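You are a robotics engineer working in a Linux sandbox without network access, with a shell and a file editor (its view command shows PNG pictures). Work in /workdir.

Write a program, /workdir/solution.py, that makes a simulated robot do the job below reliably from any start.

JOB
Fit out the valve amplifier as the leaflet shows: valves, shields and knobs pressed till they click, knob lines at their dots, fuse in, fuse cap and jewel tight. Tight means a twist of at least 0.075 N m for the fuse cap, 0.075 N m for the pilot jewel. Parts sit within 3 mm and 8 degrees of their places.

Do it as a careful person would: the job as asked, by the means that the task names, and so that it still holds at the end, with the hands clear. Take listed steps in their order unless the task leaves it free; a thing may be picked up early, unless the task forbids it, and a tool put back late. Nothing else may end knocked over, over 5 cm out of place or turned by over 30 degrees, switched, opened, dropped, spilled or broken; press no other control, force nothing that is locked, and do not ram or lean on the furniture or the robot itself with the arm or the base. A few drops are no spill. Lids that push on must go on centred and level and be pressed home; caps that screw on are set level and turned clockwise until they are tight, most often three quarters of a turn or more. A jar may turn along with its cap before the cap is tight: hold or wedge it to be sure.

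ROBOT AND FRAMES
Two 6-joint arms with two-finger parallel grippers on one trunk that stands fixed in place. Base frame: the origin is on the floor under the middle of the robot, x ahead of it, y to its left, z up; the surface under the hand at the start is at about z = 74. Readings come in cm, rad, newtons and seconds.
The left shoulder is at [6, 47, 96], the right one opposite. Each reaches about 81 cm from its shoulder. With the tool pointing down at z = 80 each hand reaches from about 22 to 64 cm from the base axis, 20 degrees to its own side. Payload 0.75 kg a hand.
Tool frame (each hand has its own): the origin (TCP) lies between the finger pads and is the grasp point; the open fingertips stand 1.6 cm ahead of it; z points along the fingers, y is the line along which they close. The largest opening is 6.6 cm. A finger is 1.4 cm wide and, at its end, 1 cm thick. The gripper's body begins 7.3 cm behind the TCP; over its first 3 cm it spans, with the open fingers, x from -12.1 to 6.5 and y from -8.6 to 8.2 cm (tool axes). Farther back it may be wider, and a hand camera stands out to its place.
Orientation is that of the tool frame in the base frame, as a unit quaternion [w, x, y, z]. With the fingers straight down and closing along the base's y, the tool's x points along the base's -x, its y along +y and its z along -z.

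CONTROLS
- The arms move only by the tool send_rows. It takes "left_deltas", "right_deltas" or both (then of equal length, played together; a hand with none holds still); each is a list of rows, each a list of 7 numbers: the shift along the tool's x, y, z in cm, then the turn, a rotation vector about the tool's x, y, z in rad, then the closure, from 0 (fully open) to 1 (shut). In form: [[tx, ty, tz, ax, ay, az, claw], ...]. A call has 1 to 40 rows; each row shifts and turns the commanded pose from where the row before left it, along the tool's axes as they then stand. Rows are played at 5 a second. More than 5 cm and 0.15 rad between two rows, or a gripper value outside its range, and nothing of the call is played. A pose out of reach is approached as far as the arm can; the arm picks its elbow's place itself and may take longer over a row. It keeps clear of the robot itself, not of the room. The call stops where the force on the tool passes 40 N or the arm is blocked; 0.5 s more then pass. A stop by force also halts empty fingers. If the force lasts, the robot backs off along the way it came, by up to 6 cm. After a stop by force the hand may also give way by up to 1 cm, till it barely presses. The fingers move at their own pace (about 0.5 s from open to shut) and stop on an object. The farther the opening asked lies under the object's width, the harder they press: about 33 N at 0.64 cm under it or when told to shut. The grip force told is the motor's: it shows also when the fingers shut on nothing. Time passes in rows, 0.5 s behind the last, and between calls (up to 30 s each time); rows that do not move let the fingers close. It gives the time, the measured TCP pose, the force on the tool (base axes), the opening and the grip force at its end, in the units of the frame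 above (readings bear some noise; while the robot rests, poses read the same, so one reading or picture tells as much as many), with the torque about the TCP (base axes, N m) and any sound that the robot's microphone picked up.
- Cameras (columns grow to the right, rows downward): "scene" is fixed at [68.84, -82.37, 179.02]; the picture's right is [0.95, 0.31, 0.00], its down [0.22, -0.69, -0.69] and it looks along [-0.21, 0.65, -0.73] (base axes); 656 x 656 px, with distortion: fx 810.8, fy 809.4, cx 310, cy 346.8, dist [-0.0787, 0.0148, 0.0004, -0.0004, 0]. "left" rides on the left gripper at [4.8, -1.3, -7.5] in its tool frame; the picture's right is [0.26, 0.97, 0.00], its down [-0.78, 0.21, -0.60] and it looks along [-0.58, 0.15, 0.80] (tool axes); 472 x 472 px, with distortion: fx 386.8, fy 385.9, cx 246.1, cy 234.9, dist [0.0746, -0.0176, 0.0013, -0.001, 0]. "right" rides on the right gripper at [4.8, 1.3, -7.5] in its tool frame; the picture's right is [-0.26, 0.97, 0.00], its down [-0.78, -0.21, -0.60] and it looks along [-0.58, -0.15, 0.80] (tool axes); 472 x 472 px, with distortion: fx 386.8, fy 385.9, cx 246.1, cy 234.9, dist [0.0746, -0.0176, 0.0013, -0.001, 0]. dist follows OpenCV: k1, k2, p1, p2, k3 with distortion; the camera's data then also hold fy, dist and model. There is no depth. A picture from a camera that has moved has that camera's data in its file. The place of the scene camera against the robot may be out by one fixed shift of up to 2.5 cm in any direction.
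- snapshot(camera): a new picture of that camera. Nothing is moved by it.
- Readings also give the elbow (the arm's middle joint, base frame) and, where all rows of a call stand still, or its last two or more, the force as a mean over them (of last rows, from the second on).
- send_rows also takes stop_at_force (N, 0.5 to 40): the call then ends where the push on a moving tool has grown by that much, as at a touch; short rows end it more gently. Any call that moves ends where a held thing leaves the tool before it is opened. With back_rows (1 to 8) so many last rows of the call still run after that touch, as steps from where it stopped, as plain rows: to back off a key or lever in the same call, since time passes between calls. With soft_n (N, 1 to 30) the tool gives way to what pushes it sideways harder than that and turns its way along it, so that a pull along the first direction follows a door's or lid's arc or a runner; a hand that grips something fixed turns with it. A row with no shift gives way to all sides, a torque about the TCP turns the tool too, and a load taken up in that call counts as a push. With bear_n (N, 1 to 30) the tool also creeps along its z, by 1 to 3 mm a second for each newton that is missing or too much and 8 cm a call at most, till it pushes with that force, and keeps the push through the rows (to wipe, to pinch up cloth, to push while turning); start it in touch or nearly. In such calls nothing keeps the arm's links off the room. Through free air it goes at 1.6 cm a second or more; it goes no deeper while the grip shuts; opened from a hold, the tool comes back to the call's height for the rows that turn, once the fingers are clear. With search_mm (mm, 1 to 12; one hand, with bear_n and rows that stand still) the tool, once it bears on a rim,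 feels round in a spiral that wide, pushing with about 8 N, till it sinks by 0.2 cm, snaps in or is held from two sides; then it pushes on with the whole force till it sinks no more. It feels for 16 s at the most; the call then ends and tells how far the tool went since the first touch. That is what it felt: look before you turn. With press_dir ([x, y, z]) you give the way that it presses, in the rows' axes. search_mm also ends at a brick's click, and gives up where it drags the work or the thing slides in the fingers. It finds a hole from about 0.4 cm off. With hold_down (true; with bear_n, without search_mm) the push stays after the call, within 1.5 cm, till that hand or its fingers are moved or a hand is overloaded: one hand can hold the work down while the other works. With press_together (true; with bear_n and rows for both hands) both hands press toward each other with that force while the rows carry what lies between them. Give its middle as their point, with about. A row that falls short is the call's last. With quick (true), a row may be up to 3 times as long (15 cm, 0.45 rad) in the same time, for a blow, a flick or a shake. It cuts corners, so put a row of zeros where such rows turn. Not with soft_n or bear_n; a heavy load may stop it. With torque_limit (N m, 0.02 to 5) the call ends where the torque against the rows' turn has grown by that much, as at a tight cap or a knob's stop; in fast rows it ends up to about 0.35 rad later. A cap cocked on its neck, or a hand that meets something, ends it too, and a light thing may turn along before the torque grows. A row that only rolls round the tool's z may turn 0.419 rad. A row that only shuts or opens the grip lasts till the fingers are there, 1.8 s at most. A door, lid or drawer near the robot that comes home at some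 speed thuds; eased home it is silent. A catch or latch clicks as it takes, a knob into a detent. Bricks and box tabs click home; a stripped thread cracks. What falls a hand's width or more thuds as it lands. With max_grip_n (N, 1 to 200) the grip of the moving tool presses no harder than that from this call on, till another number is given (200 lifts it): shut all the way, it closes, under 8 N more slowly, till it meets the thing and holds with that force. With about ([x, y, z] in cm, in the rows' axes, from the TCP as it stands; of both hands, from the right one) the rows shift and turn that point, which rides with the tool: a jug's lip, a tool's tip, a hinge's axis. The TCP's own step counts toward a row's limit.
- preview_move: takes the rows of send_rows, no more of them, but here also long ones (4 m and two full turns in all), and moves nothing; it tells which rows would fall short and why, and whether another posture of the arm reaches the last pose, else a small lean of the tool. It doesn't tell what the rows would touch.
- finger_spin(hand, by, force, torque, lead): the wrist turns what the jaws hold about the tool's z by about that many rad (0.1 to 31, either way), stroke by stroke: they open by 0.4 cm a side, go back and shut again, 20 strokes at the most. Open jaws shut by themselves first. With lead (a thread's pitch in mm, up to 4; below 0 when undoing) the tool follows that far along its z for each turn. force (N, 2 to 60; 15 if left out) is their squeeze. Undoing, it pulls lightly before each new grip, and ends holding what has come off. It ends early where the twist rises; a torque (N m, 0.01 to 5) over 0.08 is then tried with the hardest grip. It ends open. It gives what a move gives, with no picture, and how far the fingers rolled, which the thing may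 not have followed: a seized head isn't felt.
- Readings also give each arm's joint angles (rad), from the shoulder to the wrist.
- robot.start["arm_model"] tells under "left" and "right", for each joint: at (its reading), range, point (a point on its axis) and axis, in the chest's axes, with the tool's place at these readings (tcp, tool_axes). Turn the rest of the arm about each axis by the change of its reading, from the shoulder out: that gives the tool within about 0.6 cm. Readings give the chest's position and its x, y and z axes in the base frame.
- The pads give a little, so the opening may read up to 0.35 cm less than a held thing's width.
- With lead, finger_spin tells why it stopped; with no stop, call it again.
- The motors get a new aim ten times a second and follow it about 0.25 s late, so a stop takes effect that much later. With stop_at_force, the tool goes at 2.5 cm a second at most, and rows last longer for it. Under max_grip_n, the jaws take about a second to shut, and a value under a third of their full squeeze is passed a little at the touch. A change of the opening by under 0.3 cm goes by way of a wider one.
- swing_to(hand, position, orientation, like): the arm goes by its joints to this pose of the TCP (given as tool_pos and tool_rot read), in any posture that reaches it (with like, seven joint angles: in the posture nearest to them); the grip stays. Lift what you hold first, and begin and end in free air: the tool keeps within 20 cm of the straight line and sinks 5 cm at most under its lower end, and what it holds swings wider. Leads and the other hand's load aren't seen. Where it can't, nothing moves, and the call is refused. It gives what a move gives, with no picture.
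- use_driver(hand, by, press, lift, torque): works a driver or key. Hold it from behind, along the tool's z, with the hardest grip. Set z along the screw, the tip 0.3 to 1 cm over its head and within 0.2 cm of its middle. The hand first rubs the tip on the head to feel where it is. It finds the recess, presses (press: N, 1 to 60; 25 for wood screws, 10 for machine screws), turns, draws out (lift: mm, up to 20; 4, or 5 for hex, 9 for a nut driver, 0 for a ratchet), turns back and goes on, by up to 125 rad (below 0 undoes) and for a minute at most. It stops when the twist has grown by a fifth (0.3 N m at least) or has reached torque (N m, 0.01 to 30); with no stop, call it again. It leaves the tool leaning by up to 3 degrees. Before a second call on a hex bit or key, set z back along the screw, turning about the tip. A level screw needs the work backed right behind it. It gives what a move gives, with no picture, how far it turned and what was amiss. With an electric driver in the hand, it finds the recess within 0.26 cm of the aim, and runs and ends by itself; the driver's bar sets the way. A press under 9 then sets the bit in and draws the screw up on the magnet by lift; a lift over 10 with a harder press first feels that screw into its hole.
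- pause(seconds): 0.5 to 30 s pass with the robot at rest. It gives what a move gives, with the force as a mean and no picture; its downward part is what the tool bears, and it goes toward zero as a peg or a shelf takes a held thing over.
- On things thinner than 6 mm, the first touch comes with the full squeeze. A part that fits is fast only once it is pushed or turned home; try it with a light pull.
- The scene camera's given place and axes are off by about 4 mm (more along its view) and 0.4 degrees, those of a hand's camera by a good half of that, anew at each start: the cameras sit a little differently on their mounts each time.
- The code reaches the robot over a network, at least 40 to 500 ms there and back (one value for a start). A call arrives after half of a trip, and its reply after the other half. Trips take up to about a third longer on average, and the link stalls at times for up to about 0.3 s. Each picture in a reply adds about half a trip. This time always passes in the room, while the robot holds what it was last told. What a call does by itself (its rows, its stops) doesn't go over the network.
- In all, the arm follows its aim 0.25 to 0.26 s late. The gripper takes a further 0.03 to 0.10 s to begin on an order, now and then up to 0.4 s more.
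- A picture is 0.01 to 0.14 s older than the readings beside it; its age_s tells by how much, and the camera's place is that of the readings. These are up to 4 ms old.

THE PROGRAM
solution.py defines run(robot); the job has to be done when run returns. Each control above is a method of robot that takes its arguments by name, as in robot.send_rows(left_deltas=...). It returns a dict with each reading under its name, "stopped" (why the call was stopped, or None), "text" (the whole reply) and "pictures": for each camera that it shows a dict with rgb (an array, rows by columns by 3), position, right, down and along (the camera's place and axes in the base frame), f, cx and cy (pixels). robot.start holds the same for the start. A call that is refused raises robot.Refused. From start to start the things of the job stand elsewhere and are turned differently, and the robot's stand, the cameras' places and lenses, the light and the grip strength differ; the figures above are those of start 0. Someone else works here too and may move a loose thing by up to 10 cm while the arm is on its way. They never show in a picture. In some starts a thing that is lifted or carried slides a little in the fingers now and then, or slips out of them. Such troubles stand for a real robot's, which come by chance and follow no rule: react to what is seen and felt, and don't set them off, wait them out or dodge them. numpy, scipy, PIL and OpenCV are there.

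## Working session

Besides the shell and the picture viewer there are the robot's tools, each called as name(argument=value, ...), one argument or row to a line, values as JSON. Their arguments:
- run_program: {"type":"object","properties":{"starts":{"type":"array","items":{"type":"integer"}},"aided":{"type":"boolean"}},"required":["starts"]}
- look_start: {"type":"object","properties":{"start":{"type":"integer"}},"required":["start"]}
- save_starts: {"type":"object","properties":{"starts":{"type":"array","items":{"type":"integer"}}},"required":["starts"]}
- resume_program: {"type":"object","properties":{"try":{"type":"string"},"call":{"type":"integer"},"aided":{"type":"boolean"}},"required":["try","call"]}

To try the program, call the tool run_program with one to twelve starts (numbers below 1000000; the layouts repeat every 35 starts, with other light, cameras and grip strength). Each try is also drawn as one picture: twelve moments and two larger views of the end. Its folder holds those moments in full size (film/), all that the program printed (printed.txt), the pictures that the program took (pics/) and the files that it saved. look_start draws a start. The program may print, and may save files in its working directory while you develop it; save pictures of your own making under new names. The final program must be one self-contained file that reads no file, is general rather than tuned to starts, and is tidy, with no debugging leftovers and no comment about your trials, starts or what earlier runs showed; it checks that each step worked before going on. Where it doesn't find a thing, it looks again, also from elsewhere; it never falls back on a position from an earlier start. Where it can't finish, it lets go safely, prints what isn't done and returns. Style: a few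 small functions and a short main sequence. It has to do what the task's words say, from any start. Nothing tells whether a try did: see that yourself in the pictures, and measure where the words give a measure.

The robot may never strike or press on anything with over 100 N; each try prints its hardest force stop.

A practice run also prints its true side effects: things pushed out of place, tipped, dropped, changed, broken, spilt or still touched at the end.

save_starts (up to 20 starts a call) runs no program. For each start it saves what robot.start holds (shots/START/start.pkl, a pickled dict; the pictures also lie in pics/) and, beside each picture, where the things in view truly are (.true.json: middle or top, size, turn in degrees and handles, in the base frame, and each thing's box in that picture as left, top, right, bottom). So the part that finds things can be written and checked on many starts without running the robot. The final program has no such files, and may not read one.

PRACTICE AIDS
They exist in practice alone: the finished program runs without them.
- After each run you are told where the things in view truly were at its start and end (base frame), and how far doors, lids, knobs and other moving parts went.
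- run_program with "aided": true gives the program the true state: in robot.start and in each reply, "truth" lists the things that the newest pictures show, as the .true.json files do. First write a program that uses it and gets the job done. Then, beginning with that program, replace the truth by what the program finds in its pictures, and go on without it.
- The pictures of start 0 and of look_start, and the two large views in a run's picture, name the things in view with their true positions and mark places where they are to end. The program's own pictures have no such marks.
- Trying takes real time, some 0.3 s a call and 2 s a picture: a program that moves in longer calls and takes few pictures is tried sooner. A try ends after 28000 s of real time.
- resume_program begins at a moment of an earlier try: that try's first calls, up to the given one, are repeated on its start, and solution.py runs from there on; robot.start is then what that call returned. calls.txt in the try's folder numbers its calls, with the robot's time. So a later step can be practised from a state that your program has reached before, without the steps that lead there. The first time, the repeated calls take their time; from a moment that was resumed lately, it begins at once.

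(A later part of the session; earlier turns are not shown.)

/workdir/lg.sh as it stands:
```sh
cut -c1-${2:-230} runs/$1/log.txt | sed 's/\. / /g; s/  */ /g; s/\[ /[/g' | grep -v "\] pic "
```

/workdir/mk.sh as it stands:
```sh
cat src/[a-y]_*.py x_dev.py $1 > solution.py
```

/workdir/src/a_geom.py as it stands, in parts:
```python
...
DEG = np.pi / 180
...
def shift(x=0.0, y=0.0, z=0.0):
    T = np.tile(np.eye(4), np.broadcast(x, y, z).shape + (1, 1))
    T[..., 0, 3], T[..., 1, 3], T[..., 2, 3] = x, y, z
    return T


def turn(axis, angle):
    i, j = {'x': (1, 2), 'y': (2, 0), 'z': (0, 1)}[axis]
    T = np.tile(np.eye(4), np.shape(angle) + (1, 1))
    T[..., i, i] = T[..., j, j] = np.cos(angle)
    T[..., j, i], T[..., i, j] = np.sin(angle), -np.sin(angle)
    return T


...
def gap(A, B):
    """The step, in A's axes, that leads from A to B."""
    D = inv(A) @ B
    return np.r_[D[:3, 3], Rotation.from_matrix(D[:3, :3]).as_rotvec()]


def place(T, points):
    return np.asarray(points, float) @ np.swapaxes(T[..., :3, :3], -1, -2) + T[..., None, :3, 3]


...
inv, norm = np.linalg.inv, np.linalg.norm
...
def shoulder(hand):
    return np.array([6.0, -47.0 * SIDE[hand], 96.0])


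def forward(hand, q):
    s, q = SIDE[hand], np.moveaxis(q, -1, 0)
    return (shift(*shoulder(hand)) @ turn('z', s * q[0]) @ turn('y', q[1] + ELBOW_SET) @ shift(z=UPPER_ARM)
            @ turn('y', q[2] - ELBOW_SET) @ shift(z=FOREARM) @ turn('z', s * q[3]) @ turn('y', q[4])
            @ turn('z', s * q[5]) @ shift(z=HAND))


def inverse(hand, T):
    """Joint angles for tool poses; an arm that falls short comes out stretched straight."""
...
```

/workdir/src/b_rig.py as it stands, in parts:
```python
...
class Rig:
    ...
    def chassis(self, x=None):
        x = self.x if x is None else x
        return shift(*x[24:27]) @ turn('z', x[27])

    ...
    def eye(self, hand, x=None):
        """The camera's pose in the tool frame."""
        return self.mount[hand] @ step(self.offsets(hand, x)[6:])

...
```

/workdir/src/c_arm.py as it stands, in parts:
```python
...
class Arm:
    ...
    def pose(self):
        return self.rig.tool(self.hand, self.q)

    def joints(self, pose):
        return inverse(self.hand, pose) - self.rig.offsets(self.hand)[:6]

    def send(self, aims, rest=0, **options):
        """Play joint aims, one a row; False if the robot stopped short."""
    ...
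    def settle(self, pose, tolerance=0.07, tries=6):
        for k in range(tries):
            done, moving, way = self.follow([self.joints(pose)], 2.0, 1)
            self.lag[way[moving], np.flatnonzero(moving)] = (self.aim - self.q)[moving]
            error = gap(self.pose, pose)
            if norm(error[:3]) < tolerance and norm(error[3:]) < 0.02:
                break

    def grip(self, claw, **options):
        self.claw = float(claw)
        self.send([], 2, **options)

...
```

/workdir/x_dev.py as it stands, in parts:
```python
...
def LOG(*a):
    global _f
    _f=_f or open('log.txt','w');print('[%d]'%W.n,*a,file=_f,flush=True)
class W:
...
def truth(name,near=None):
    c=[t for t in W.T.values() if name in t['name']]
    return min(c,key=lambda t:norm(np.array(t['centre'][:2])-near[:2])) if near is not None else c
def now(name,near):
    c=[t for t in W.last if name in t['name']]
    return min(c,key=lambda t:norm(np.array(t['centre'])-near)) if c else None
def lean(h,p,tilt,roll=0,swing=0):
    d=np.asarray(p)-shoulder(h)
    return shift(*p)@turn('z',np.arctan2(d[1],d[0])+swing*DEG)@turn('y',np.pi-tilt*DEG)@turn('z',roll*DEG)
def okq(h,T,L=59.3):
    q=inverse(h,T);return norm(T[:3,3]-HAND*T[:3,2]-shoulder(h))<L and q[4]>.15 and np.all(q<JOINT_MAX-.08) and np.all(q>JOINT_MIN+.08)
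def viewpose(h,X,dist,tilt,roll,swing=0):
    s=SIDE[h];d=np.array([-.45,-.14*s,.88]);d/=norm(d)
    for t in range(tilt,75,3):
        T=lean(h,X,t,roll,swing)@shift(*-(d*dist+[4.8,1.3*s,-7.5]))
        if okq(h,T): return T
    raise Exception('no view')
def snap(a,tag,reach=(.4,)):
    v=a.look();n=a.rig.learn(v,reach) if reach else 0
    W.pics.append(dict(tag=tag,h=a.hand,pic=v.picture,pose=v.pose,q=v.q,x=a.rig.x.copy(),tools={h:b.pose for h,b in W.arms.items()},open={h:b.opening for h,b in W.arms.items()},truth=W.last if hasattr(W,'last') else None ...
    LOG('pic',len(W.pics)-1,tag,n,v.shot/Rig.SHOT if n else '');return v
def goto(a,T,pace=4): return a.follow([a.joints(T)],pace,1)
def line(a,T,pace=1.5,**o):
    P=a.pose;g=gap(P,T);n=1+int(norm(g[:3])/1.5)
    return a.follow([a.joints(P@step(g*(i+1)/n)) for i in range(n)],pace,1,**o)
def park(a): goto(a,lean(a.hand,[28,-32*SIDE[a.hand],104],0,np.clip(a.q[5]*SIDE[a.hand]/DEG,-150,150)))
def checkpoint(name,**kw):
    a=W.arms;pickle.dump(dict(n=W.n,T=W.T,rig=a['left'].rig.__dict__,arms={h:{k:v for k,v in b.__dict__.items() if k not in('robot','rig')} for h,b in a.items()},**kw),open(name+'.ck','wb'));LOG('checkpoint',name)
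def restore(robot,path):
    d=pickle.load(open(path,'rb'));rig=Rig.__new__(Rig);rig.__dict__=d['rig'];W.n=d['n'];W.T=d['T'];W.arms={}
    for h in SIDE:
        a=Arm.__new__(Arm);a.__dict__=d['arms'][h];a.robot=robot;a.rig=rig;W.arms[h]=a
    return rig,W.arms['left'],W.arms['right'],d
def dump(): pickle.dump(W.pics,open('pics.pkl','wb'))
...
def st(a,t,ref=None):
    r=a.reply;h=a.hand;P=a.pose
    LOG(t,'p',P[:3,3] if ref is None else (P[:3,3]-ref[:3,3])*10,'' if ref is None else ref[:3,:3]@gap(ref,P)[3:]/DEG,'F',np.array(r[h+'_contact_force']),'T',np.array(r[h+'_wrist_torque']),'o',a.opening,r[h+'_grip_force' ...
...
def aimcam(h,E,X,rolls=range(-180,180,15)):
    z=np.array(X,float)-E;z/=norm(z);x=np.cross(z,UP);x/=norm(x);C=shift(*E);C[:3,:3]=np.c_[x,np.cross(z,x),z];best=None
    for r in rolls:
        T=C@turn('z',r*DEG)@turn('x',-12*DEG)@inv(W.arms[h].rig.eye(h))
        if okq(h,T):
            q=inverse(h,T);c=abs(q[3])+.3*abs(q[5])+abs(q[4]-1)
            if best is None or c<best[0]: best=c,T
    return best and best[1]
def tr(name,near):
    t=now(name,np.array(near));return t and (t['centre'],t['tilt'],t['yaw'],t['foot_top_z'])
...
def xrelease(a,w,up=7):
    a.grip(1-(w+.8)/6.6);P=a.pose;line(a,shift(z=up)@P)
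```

View /workdir/v/z.png

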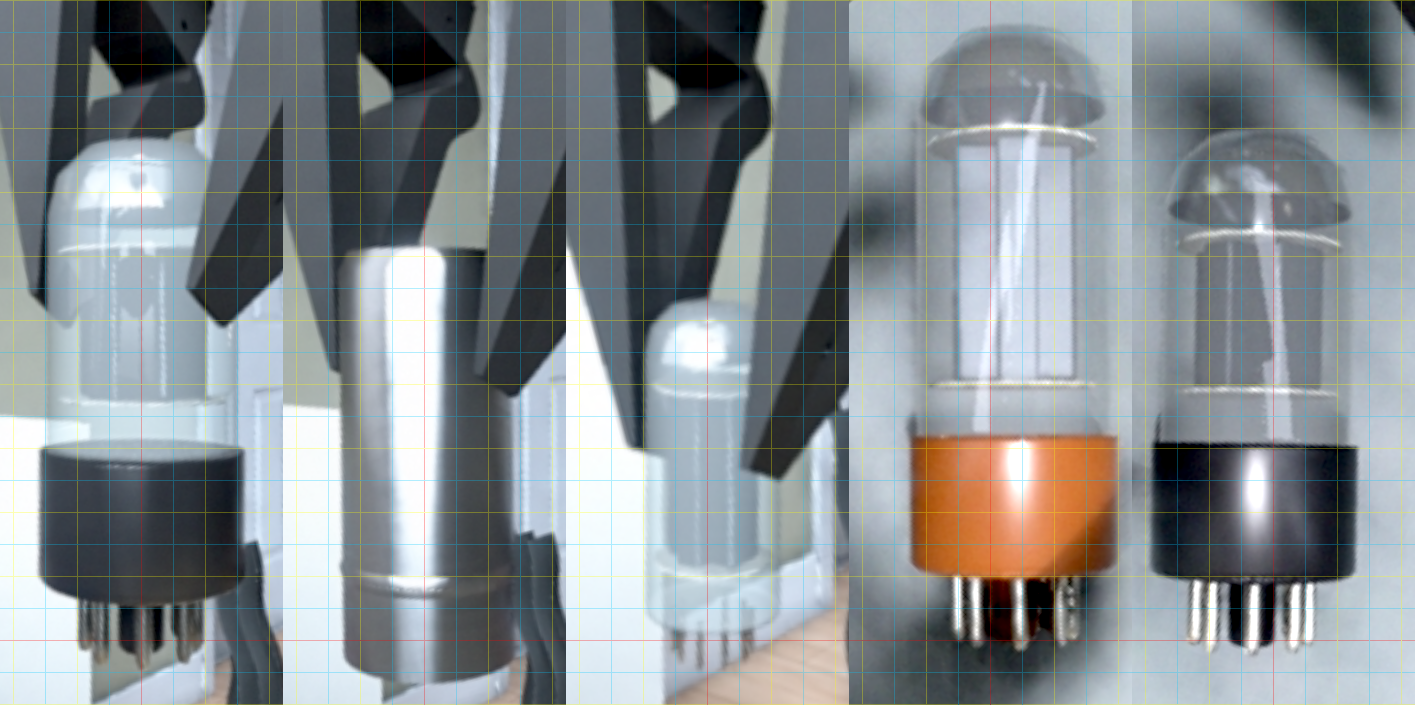

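```bash
cd /workdir; cat >> x_dev.py <<'E'
PAD=shift(.37,0,1.0)
def ppick(a,c,tilt,width,roll=0,swing=0,up=9,yaw=None):
    G=lean(a.hand,c,tilt,roll,swing)@inv(PAD);assert okq(a.hand,G,59.8),'reach'
    a.claw=1-(width+1.)/6.6;goto(a,shift(z=up+3)@G);line(a,shift(z=3)@G);a.settle(shift(z=3)@G,.15);line(a,G);a.settle(G);a.grip(1);st(a,'gripped',G);P=a.pose
    line(a,shift(z=2)@P);line(a,shift(z=up)@P);return P
def lower(a,T,hold,depths,rec):
    """T: tool pose with the foot at the rim"""
    foot=lambda:(a.pose@hold)[:3,3]-(T@hold)[:3,3]
    base=a.aim;P0=forward(a.hand,base);z0=foot()[2]
    for d in depths:
        a.send([inverse(a.hand,shift(z=-d-z0)@P0)],1);r=a.reply;h=a.hand
        rec.append((a.aim,a.q,np.r_[r[h+'_contact_force'],r[h+'_wrist_torque']]))
        LOG(' d',d,foot()*10,'rot',T[:3,:3]@gap(T,a.pose)[3:]/DEG,'F',np.array(r[h+'_contact_force']).round(),'lag',((a.aim-a.q)*1e3).round(0),r.get('heard',''))
        if r.get('heard') or r['stopped']: break
    a.send([base+0*base if 0 else a.q+a.lag.mean(0)],1)
E
cat > e12.py <<'E'
def run(robot):
    robot=W(robot);rig,L,R,d=restore(robot,'/workdir/runs/009_start1/a.ck');rec=[]
    try:
        C=lambda x,y,z=0:place(rig.chassis(),[[x,y,z]])[0]
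        for X,dist,t,r in ((C(-11,-3,1),13,10,0),(C(-9,-4,1),13,10,80),(C(-2,-5,1),12,15,-60),(C(8,-5,1),13,10,40)): goto(R,viewpose('right',X,dist,t,r));snap(R,'site')
        for name,near,below,tilt,w,site in [('power',[49.8,7.1,78.4],2.2,36,3.2,(.8,5.8,1.22)),('preamp',[47,-3.7,77.6],1.6,24,2.1,(-4.2,.2,.97)),('shield',[50.3,-.3,78.7],1.,26,2.7,(-4.2,.2,1.)),('glass fuse',[39.6,-3.1,76],.5,0,.6,(-11,-.4,2.15)),('knob',[36.2,-6.5,76.4],.65,0,1.8,(-1.7,-5.8,1.1))]:
            goto(R,lean('right',[44,-10,96],tilt));snap(R,'pre',None)
            t=now(name,np.array(near));t=t if t and norm(np.array(t['centre'])-near)<1 else truth(name,np.array(near));c=np.array(t['centre']);foot,top=t['foot_top_z'];LOG(name,c,foot,top)
            P=ppick(R,[c[0],c[1],top-below],tilt,w);hold=inv(P)@shift(c[0],c[1],foot)
            if name in('glass fuse','knob'):
                T=lean('right',[42,-10,95],0,-60);goto(R,T);X=(T@hold)[:3,3]
                V=aimcam('left',X+[2,14,-1],X+[0,0,1])
                if V is not None: goto(L,V);snap(L,'obs');park(L)
            S=C(*site);d=S-shoulder('right');e=c-shoulder('right')
            F=shift(*S)@turn('z',-3*DEG if name=='knob' else np.arctan2(d[1],d[0])-np.arctan2(e[1],e[0]));T=F@inv(hold);up=5.5 if name=='shield' else .4
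            goto(R,shift(z=up+3)@T);line(R,shift(z=up)@T);snap(R,'above')
            t=now(name,S+[0,0,up+(top-foot)/2]);mine=(R.pose@hold@shift(z=(top-foot)/2))[:3,3];LOG('truth',t['centre'],t['tilt'],'mine',mine)
            if norm(mine-t['centre'])<.6: hold=inv(R.pose)@shift(*(t['centre']-mine))@R.pose@hold;T=F@inv(hold)
            if name=='shield': R.settle(shift(z=up)@T);line(R,shift(z=2)@T);up=.4
            R.settle(shift(z=up)@T,.06,8);st(R,'above',T)
            checkpoint(name.split()[-1],G=T,S=S,hold=hold)
            lower(R,T,hold,[.2,.6,1,1.5,2,2.5,3,3.5,4,4.5,5,5.5],rec);snap(R,'in');LOG(tr(name,S),S);xrelease(R,w)
        checkpoint('end')
    finally: dump();pickle.dump(rec,open('rec.pkl','wb'))
E
sh mk.sh e12.py
```

```text
(no output)
```

resume_program(
  try="009_start1",
  call=65,
  aided=true,
)

```text
start 1: the program crashed; ended at 160 s after 46 calls; force stops 0; side effects: amp power b is still touched; picture: runs/015_start1/film.png
truly, at the start (base frame, cm): amplifier chassis middle [56.4, -23.4, 79.7], turned -48.0 degrees; glass fuse middle [39.6, -3.1, 76.0], turned -45.0 degrees; rectifier valve middle [59.9, 8.2, 78.6], turned -65.0 degrees; power valve middle [41.8, 23.2, 77.9], turned 86.0 degrees; power valve middle [49.8, 7.1, 78.4], turned -45.0 degrees; preamp valve middle [39.0, 4.2, 77.6], turned -45.0 degrees; valve shield middle [36.6, 15.6, 77.1], turned -166.0 degrees; preamp valve middle [43.0, 0.3, 77.6], turned -45.0 degrees; valve shield middle [46.4, 3.7, 78.7], turned -45.0 degrees; preamp valve middle [47.0, -3.7, 77.6], turned -45.0 degrees; valve shield middle [50.3, -0.3, 78.7], turned -45.0 degrees; pointer knob middle [26.4, -9.4, 75.0], turned 122.0 degrees; pointer knob middle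 [32.8, -9.9, 76.4], turned -45.0 degrees; pointer knob middle [36.8, -13.9, 76.4], turned -45.0 degrees; pointer knob middle [32.2, -2.5, 76.4], turned -45.0 degrees; pointer knob middle [36.2, -6.5, 76.4], turned -45.0 degrees
truly, at the end (base frame, cm): amplifier chassis middle [56.4, -23.4, 79.7], turned -48.0 degrees; rectifier valve middle [59.9, 8.2, 78.6], turned -65.0 degrees; power valve middle [41.8, 23.2, 77.9], turned 86.0 degrees; power valve middle [61.8, -19.7, 83.9], turned -74.0 degrees; preamp valve middle [38.9, 4.1, 77.6], turned -45.0 degrees; valve shield middle [36.6, 15.6, 77.1], turned -166.0 degrees; valve shield middle [46.2, 3.5, 78.7], turned -45.0 degrees; valve shield middle [50.2, -0.5, 78.7], turned -45.0 degrees; pointer knob middle [26.4, -9.4, 75.0], turned 122.0 degrees; pointer knob middle [32.7, -10.1, 76.4], turned -45.0 degrees; pointer knob middle [36.6, -14.0, 76.4], turned -45.0 degrees; pointer knob middle [36.1, -6.7, 76.4], turned -45.0 degrees; fuse cap middle [33.0, 5.5, 75.1], turned -172.0 degrees; pilot jewel middle [40.0, -10.6, 76.6], turned -45.0 degrees; amplifier leaflet middle [83.7, -15.8, 87.3], turned -49.0 degrees; valve rack middle [41.1, -1.6, 74.8], turned -45.0 degrees
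Traceback (most recent call last):
  File "solution.py", line 513, in run
    lower(R,T,hold,[.2,.6,1,1.5,2,2.5,3,3.5,4,4.5,5,5.5],rec);snap(R,'in');LOG(tr(name,S),S);xrelease(R,w)
    ~~~~~^^^^^^^^^^^^^^^^^^^^^^^^^^^^^^^^^^^^^^^^^^^^^^^^^^^^
  File "solution.py", line 491, in lower
    a.send([base+0*base if 0 else a.q+a.lag.mean(0)],1)
    ~~~~~~^^^^^^^^^^^^^^^^^^^^^^^^^^^^^^^^^^^^^^^^^^^^^
  File "solution.py", line 281, in send
    self.note(self.robot.send_rows(**{self.hand + '_deltas': rows[i:i + 40]}, **options))
              ~~~~~~~~~~~~~~~~~~~~^^^^^^^^^^^^^^^^^^^^^^^^^^^^^^^^^^^^^^^^^^^^^^^^^^^^^^
  File "solution.py", line 403, in g
    r=f(**kw);W.n+=1;s.note(r)
Refused: row 1 steps farther than a row can; nothing moved
```

```bash
cd /workdir; sh lg.sh 015_start1 170 | grep -v EXTRA
```

```text
[75] power [49.8 7.1 78.4] 74.5 82.4
[85] gripped p [-0.43 -1.6 0.86] [0.03 0.36 -0.17] F [11.7 13.7 0.2] T [-0.14 0.02 0.05] o 2.85 33.1 lag [-0 -46 18 1 -7 1.]
[90] truth [60.9, -20.3, 85.2] 1 mine [61.02 -20.11 85.22]
[98] above p [-1.7 0.62 3.61] [0.17 0.02 -0.1 ] F [-2.9 -3.1 3.1] T [-0.06 0.25 -0.04] o 2.79 32.9 lag [2 5 -5 -7 5 -0.]
[98] checkpoint power
[99] d 0.2 [-0.61 1.47 0.03] rot [0.19 -0.08 -0.1 ] F [-1 -2 4.] lag [2 5 2 -6 -0 -2.] 
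[100] d 0.6 [0.45 0.92 -1.76] rot [0.22 -0.22 -0.09] F [-0 -2 6.] lag [4 8 4 -7 -3 2.] 
[101] d 1 [0.8 0.84 -3.14] rot [0.14 -0.35 -0.13] F [-1 -2 8.] lag [3 12 6 -1 -7 -3.] 
[102] d 1.5 [2.28 1.58 -5.81] rot [0.33 -0.68 -0.09] F [-1 -2 9.] lag [3 14 7 -3 -4 -2.] 
[103] d 2 [3.87 2.76 -6.46] rot [0.54 -1.12 -0.07] F [1 -1 12.] lag [3 19 10 -2 -4 -2.] 
[104] d 2.5 [6.01 3.54 -7.5 ] rot [0.75 -1.59 -0.02] F [-3 -3 13.] lag [3 24 12 -4 -1 0.] 
[105] d 3 [8.13 4.34 -8.03] rot [0.98 -2.13 -0 ] F [-3 -3 15.] lag [3 29 13 -3 2 1.] 
[106] d 3.5 [10.07 5.53 -8.77] rot [1.2 -2.6 0.05] F [-0 -1 17.] lag [3 34 16 -4 4 1.] 
[107] d 4 [11.86 6.34 -9.8 ] rot [1.44 -3.03 -0.03] F [-2 -1 18.] lag [3 40 17 -3 6 -1.] 
[108] d 4.5 [13.45 7.15 -10.32] rot [1.69 -3.46 -0.11] F [-3 -2 20.] lag [3 46 17 -1 8 -4.] 
[109] d 5 [14.37 7.56 -10.66] rot [1.85 -3.83 0.05] F [-4 -3 23.] lag [4 55 15 -6 8 3.] 
[110] d 5.5 [15.76 8.21 -11 ] rot [1.96 -4.18 -0.06] F [-10 -6 27.] lag [3 62 16 1 6 -5.] 
```

```bash
cd /workdir; python - <<'E'
s=open('x_dev.py').read()
a=s.index('def lower(');s=s[:a]+'''STIFF=np.array([43,265,227,10,37,10.4])
def load(a,q,f):
    P=forward(a.hand,q+np.r_[np.zeros((1,6)),np.eye(6)*1e-5])@PAD
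    return -(P[1:,2,3]-P[0,2,3])/1e-5/100*f/STIFF
def lower(a,T,hold,rec,fmax=30):
    foot=lambda:(a.pose@hold)[:3,3]-(T@hold)[:3,3]
    f=0;base=a.lag[1]*[0,1,0,0,0,0]+(a.aim-a.q)*[1,0,1,1,1,1]*.5;extra=np.zeros(6);h=a.hand
    for k in range(30):
        z=(a.pose@PAD)[2,3];dz=z-(T@PAD)[2,3]
        extra+=.6*(a.joints(shift(z=dz)@T)-a.q)
        q=a.joints(shift(z=dz-.25)@T)
        a.send([q+base+extra+load(a,q,f)],1);r=a.reply
        rec.append((a.aim,a.q,np.r_[r[h+'_contact_force'],r[h+'_wrist_torque']]))
        LOG(' f',f,(foot()*10).round(1),'rot',(T[:3,:3]@gap(T,a.pose)[3:]/DEG).round(1),'F',np.array(r[h+'_contact_force']).round(),'lag',((a.aim-a.q)*1e3).round(0),r.get('heard',''))
        if r.get('heard') or r['stopped']: break
        if z-(a.pose@PAD)[2,3]<.1: f+=3
        if f>fmax or (f>6 and foot()[2]>-.2): break
    a.send([a.q+base],1)
'''
open('x_dev.py','w').write(s)
s=open('e12.py').read().replace("[.2,.6,1,1.5,2,2.5,3,3.5,4,4.5,5,5.5],","").replace("        for X,dist,t,r in ((C","        if 0:\n         for X,dist,t,r in ((C").replace("if name=='shield': R.settle(shift(z=up)@T);line(R,shift(z=2)@T);up=.4","if name=='shield': R.settle(shift(z=up)@T);line(R,shift(z=2)@T);up=.4")
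open('e12.py','w').write(s)
E
sh mk.sh e12.py
```

```text
(no output)
```

resume_program(
  try="009_start1",
  call=65,
  aided=true,
)

```text
start 1: the program ran to its end; ended at 352 s after 213 calls; force stops 0; side effects: none; picture: runs/016_start1/film.png
truly, at the start (base frame, cm): amplifier chassis middle [56.4, -23.4, 79.7], turned -48.0 degrees; glass fuse middle [39.6, -3.1, 76.0], turned -45.0 degrees; rectifier valve middle [59.9, 8.2, 78.6], turned -65.0 degrees; power valve middle [41.8, 23.2, 77.9], turned 86.0 degrees; power valve middle [49.8, 7.1, 78.4], turned -45.0 degrees; preamp valve middle [39.0, 4.2, 77.6], turned -45.0 degrees; valve shield middle [36.6, 15.6, 77.1], turned -166.0 degrees; preamp valve middle [43.0, 0.3, 77.6], turned -45.0 degrees; valve shield middle [46.4, 3.7, 78.7], turned -45.0 degrees; preamp valve middle [47.0, -3.7, 77.6], turned -45.0 degrees; valve shield middle [50.3, -0.3, 78.7], turned -45.0 degrees; pointer knob middle [26.4, -9.4, 75.0], turned 122.0 degrees; pointer knob middle [32.8, -9.9, 76.4], turned -45.0 degrees; pointer knob middle [36.8, -13.9, 76.4], turned -45.0 degrees; pointer knob middle [32.2, -2.5, 76.4], turned -45.0 degrees; pointer knob middle [36.2, -6.5, 76.4], turned -45.0 degrees
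truly, at the end (base frame, cm): amplifier chassis middle [56.4, -23.4, 79.7], turned -48.0 degrees; rectifier valve middle [59.9, 8.2, 78.6], turned -65.0 degrees; power valve middle [41.8, 23.2, 77.9], turned 86.0 degrees; power valve middle [61.1, -20.1, 83.7], turned -71.0 degrees; valve shield middle [36.6, 15.6, 77.1], turned -166.0 degrees; preamp valve middle [42.9, 0.1, 77.6], turned -45.0 degrees; valve shield middle [53.9, -20.1, 83.7], turned -63.0 degrees; pointer knob middle [26.4, -9.4, 75.0], turned 122.0 degrees; pointer knob middle [32.7, -10.0, 76.4], turned -45.0 degrees; pointer knob middle [36.6, -14.0, 76.4], turned -45.0 degrees; pointer knob middle [32.2, -2.7, 76.4], turned -45.0 degrees; pointer knob middle [50.9, -26.0, 80.7], turned -50.0 degrees; pilot jewel middle [40.0, -10.6, 76.6], turned -45.0 degrees; valve rack middle [41.2, -1.6, 74.8], turned -45.0 degrees; amplifier leaflet middle [83.7, -15.8, 87.3], turned -49.0 degrees
```

```bash
cd /workdir; sh lg.sh 016_start1 150 | grep -v EXTRA
```

```text
[67] power [49.8 7.1 78.4] 74.5 82.4
[78] gripped p [0.19 -0.89 -3.01] [-0.16 -0.15 -0.27] F [11.6 14.2 0.2] T [-0.09 -0.04 0.01] o 2.83 32.7 lag [1 -41 16 8 -10 -6.]
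[83] truth [61.0, -20.3, 85.2] 1 mine [60.96 -20.13 85.23]
[91] above p [-0.64 0.25 3.95] [0.16 0.43 -0.12] F [14 6.6 -2.9] T [-0.08 0.3 -0.04] o 2.81 32.7 lag [5 -37 12 -19 -13 7.]
[91] checkpoint power
[92] f 0 [1.6 -0.3 2.9] rot [-0.2 -0.4 0.3] F [2 1 6.] lag [3 5 10 -12 -9 11.] 
[93] f 0 [0.3 0 1 ] rot [0 -0.1 0.3] F [1 0 4.] lag [4 5 7 -20 -6 20.] 
[94] f 0 [-0.2 -0.2 -1.5] rot [0.2 0.2 -0.4] F [-2 -2 3.] lag [5 4 8 -17 -9 9.] 
[95] f 0 [-0.4 0.3 -2.3] rot [-0 0.2 -0.1] F [1 -0 5.] lag [3 6 12 -16 -16 8.] 
[96] f 3 [-0.5 0.3 -3.8] rot [-0.2 -0.1 -0.1] F [5 2 7.] lag [0 13 13 -1 -2 -6.] 
[97] f 3 [-0.5 0.3 -4.1] rot [-0.1 -0.1 0.4] F [-1 1 6.] lag [1 16 11 -9 -2 8.] 
[98] f 6 [-0.8 0.2 -5.9] rot [0 0.1 -0.2] F [5 2 8.] lag [-0 22 14 -4 10 -4.] 
[99] f 6 [-1.2 0.2 -6.3] rot [0 0.2 -0.2] F [2 2 9.] lag [-1 25 14 -2 4 -8.] 
[100] f 9 [-1.6 -0.1 -7.8] rot [-0.2 0.2 0.4] F [2 1 13.] lag [-1 32 17 -9 13 6.] 
[101] f 9 [-1.6 -0 -8.3] rot [-0.1 0.3 -0.1] F [3 0 15.] lag [-2 35 17 -6 7 -2.] 
[102] f 12 [-2.2 -0.3 -11.9] rot [-0.2 0.5 -0.1] F [2 0 13.] lag [-3 37 21 -3 14 -7.] snap
[104] ([61.1, -20.1, 83.7], 2, -71.0, [79.7, 87.7]) [61.25 -20.12 80.92]
[108] preamp [46.9 -3.8 77.6] 74.9 80.4
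[122] gripped p [-0.17 -0.14 -0.88] [-0 -0.11 0.05] F [-2.1 -3.7 3.3] T [-0.07 0.22 -0.01] o 1.91 33.5 lag [-0 6 -3 2 -0 -1.]
[127] truth [53.7, -20.1, 83.9] 4 mine [53.73 -20.04 84.06]
[130] above p [0.12 0.09 3.91] [0.17 0.09 0 ] F [-10.7 -4.9 1.5] T [-0.1 0.03 0.02] o 1.93 33.1 lag [-1 6 -6 -4 -1 4.]
[130] checkpoint preamp
[131] f 0 [0.4 -0.5 1.7] rot [-0.1 0.1 0 ] F [-11 -6 1.] lag [1 5 0 -6 -4 7.] 
[132] f 0 [0.1 -0.6 1.2] rot [-0.1 0.2 0.1] F [-5 -3 2.] lag [2 7 4 -7 -12 9.] 
[133] f 3 [-0.1 -0.7 -1.8] rot [-0.1 0.3 0.1] F [-6 -4 3.] lag [3 8 9 -9 -5 12.] 
[134] f 3 [0.5 0.5 -3.1] rot [0.1 -0 -0 ] F [3 1 10.] lag [3 10 11 -10 -6 11.] 
[135] f 3 [0.5 0.5 -3.3] rot [0.1 -0 -0 ] F [2 1 8.] lag [3 11 13 -11 -8 11.] 
[136] f 6 [0.9 0.3 -3.8] rot [0.1 -0.2 -0 ] F [6 4 10.] lag [3 16 17 -12 3 12.] 
[137] f 9 [-0.1 0.3 -4.1] rot [0 -0 -0.2] F [0 1 9.] lag [2 23 21 -8 8 5.] 
[138] f 12 [-0.9 0.2 -4.9] rot [-0.2 0.1 -0.2] F [6 3 12.] lag [-0 29 26 -4 11 -1.] 
[139] f 15 [-2.1 -0.5 -8 ] rot [-0.3 0.3 0.5] F [13 9 15.] lag [-0 33 27 -8 17 11.] snap
[141] ([53.6, -20.1, 82.7], 1, -64.0, [79.9, 85.5]) [53.74 -20.15 80.67]
[145] shield [50.2 -0.5 78.7] 75.6 81.8
[156] gripped p [-0.98 -1.14 -1.44] [-0.09 0.16 -0.16] F [4.9 7.3 7.4] T [-0.34 0.36 0.02] o 2.6 32.8 lag [-2 8 0 4 6 -0.]
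[161] truth [53.7, -20.2, 89.2] 0 mine [53.67 -20.17 89.27]
[175] above p [0.16 -0.1 4.44] [0.04 -0.03 -0.17] F [-0.5 0.9 -7.2] T [0.23 -0.24 0 ] o 2.6 33.1 lag [-3 -31 -8 -1 -0 -2.]
[175] checkpoint shield
[176] f 0 [-0.6 -0.3 0 ] rot [0 0.3 0.1] F [-6 -2 4.] lag [0 5 -3 -6 -1 4.] 
[177] f 0 [0.8 0.4 -1.2] rot [0.1 0.1 -0 ] F [-2 -0 4.] lag [1 8 4 -8 -10 4.] 
[178] f 0 [1.1 0.5 -1.1] rot [0.1 -0 -0 ] F [-4 -1 8.] lag [1 8 8 -9 -12 5.] 
[179] f 3 [1.9 0.4 -1.4] rot [-0 -0.3 -0.2] F [6 4 11.] lag [0 12 15 -1 -1 -5.] 
[180] f 6 [2.1 0.5 -1.5] rot [0.3 -0.3 0 ] F [10 6 12.] lag [3 18 18 -9 13 4.] 
[182] ([53.9, -20.1, 83.7], 1, -62.0, [80.6, 86.8]) [53.74 -20.16 80.7 ]
[186] glass fuse [39.5 -3.3 76 ] 74.4 77.6
[198] gripped p [0.08 0.07 0.44] [0 0.05 -0.21] F [10.8 13.4 0 ] T [-0.11 0.03 0.04] o 0.45 33.1 lag [4 -33 15 7 -11 0.]
[207] truth [48.7, -15.5, 83.7] 1 mine [48.65 -15.47 83.73]
[215] above p [-0.37 0.14 4.7 ] [0.13 -0.04 0.02] F [10.5 8.9 -3 ] T [-0.18 0.29 -0.02] o 0.5 32.7 lag [-2 -36 4 3 -9 1.]
[215] checkpoint fuse
[216] f 0 [0.8 -0.6 4 ] rot [0.1 -0 0.2] F [-6 -5 3.] lag [1 9 1 -1 -4 8.] 
[217] f 3 [0.3 -1.8 0.6] rot [-0.3 0.1 -0.3] F [3 2 4.] lag [2 11 2 2 -3 0.] 
[218] f 3 [-0.1 0.1 -1.9] rot [-0.1 0 -0.3] F [-1 -2 5.] lag [0 11 5 2 -6 -5.] 
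[219] f 3 [0.1 0.6 -4.9] rot [-0 0.1 0.3] F [2 2 4.] lag [0 7 11 1 -10 3.] 
[220] f 3 [0.1 0.5 -7.8] rot [-0 0.1 0.3] F [2 2 4.] lag [0 5 15 0 -14 6.] 
[221] f 3 [0.3 0.4 -11.3] rot [-0 0 0.3] F [2 2 4.] lag [-0 3 17 0 -13 9.] 
[222] f 3 [0.4 0.6 -14.4] rot [-0 0 0.2] F [2 2 4.] lag [-0 2 21 0 -16 9.] 
[223] f 3 [-0.2 0.1 -18.2] rot [0.1 -0 0.2] F [4 4 4.] lag [0 4 14 -1 -9 12.] 
[224] f 3 [0.2 0.1 -21.2] rot [0.1 -0.2 -0.3] F [0 -0 3.] lag [-0 6 13 0 -8 4.] 
[225] f 3 [0.4 0.1 -21.7] rot [0.1 -0.2 -0.3] F [0 0 11.] lag [-0 10 15 1 -11 1.] 
[226] f 6 [0.4 0 -21.8] rot [0.1 -0.2 -0.3] F [7 5 14.] lag [-0 18 17 1 -10 -2.] 
[227] f 9 [0.3 -0 -21.7] rot [0 -0.1 0.2] F [-10 -6 12.] lag [0 23 21 0 -11 3.] 
[228] f 12 [0.4 -0.1 -21.7] rot [0.1 -0.2 0.2] F [-8 -7 14.] lag [0 31 21 0 -8 4.] 
[229] f 15 [0.5 -0.1 -21.8] rot [0.1 -0.3 0.1] F [10 8 22.] lag [-0 39 21 1 -2 4.] 
[230] f 18 [0.5 -0.2 -21.7] rot [0.1 -0.3 0.1] F [-0 1 21.] lag [0 48 21 1 2 4.] 
[231] f 21 [0.4 -0.2 -21.7] rot [0.1 -0.2 0.1] F [1 1 22.] lag [0 54 23 1 3 5.] 
[232] f 24 [0.4 -0.3 -21.8] rot [0 -0.1 0.1] F [5 4 26.] lag [1 60 27 0 3 6.] 
[233] f 27 [0.4 -0.3 -21.8] rot [0 -0.1 -0.1] F [-6 -4 25.] lag [1 66 30 -0 3 5.] 
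[234] f 30 [0.4 -0.3 -21.7] rot [0 -0.1 -0.1] F [-9 -6 25.] lag [2 73 33 -0 4 5.] 
[236] ([48.7, -15.5, 81.3], 0, -64.0, [79.7, 82.9]) [48.73 -15.52 81.85]
[240] knob [36.1 -6.6 76.4] 75.6 77.3
[250] gripped p [-0.3 0.22 0.58] [0.14 -0.11 -0.02] F [10.6 13.5 -0.5] T [-0.26 0.18 0.02] o 2.01 32.4 lag [4 -33 6 8 -3 -0.]
[259] truth [50.9, -26.1, 82.0] 1 mine [51.02 -25.93 81.96]
[267] above p [-0.53 1.71 4.71] [0.42 0.21 -0.07] F [15 6.7 -3.3] T [-0.05 0.26 0.02] o 2.01 32.9 lag [5 -35 15 -10 -11 7.]
[267] checkpoint knob
[268] f 0 [-0.3 -1.5 2.4] rot [-0.3 -0.1 0.1] F [-5 -3 2.] lag [2 9 4 -4 -5 4.] 
[269] f 0 [-0.6 -1.6 0.2] rot [-0.4 0.1 0.1] F [-7 -3 4.] lag [2 9 4 -0 -9 3.] 
[270] f 0 [-0.7 -0.6 -0.9] rot [-0.2 0.2 -0.1] F [-9 -4 3.] lag [2 10 6 -1 -15 1.] 
[271] f 0 [-0.1 -0.3 -3.4] rot [-0.1 0.1 -0.1] F [-3 -2 4.] lag [2 7 7 0 -13 0.] 
[272] f 0 [-0 -0 -4.4] rot [-0.1 0.1 -0.1] F [-1 -0 5.] lag [1 8 10 1 -19 -2.] 
[273] f 3 [-0.1 0.1 -8.9] rot [0 0 -0.] F [2 1 6.] lag [1 9 10 0 -10 -1.] 
[274] f 3 [-0.2 -0.3 -9.9] rot [-0 -0.1 -0 ] F [2 -0 14.] lag [1 17 8 2 -15 -3.] snap
[276] ([50.9, -26.0, 80.7], 0, -50.0, [79.8, 81.5]) [50.97 -26.04 80.8 ]
[278] checkpoint end
```

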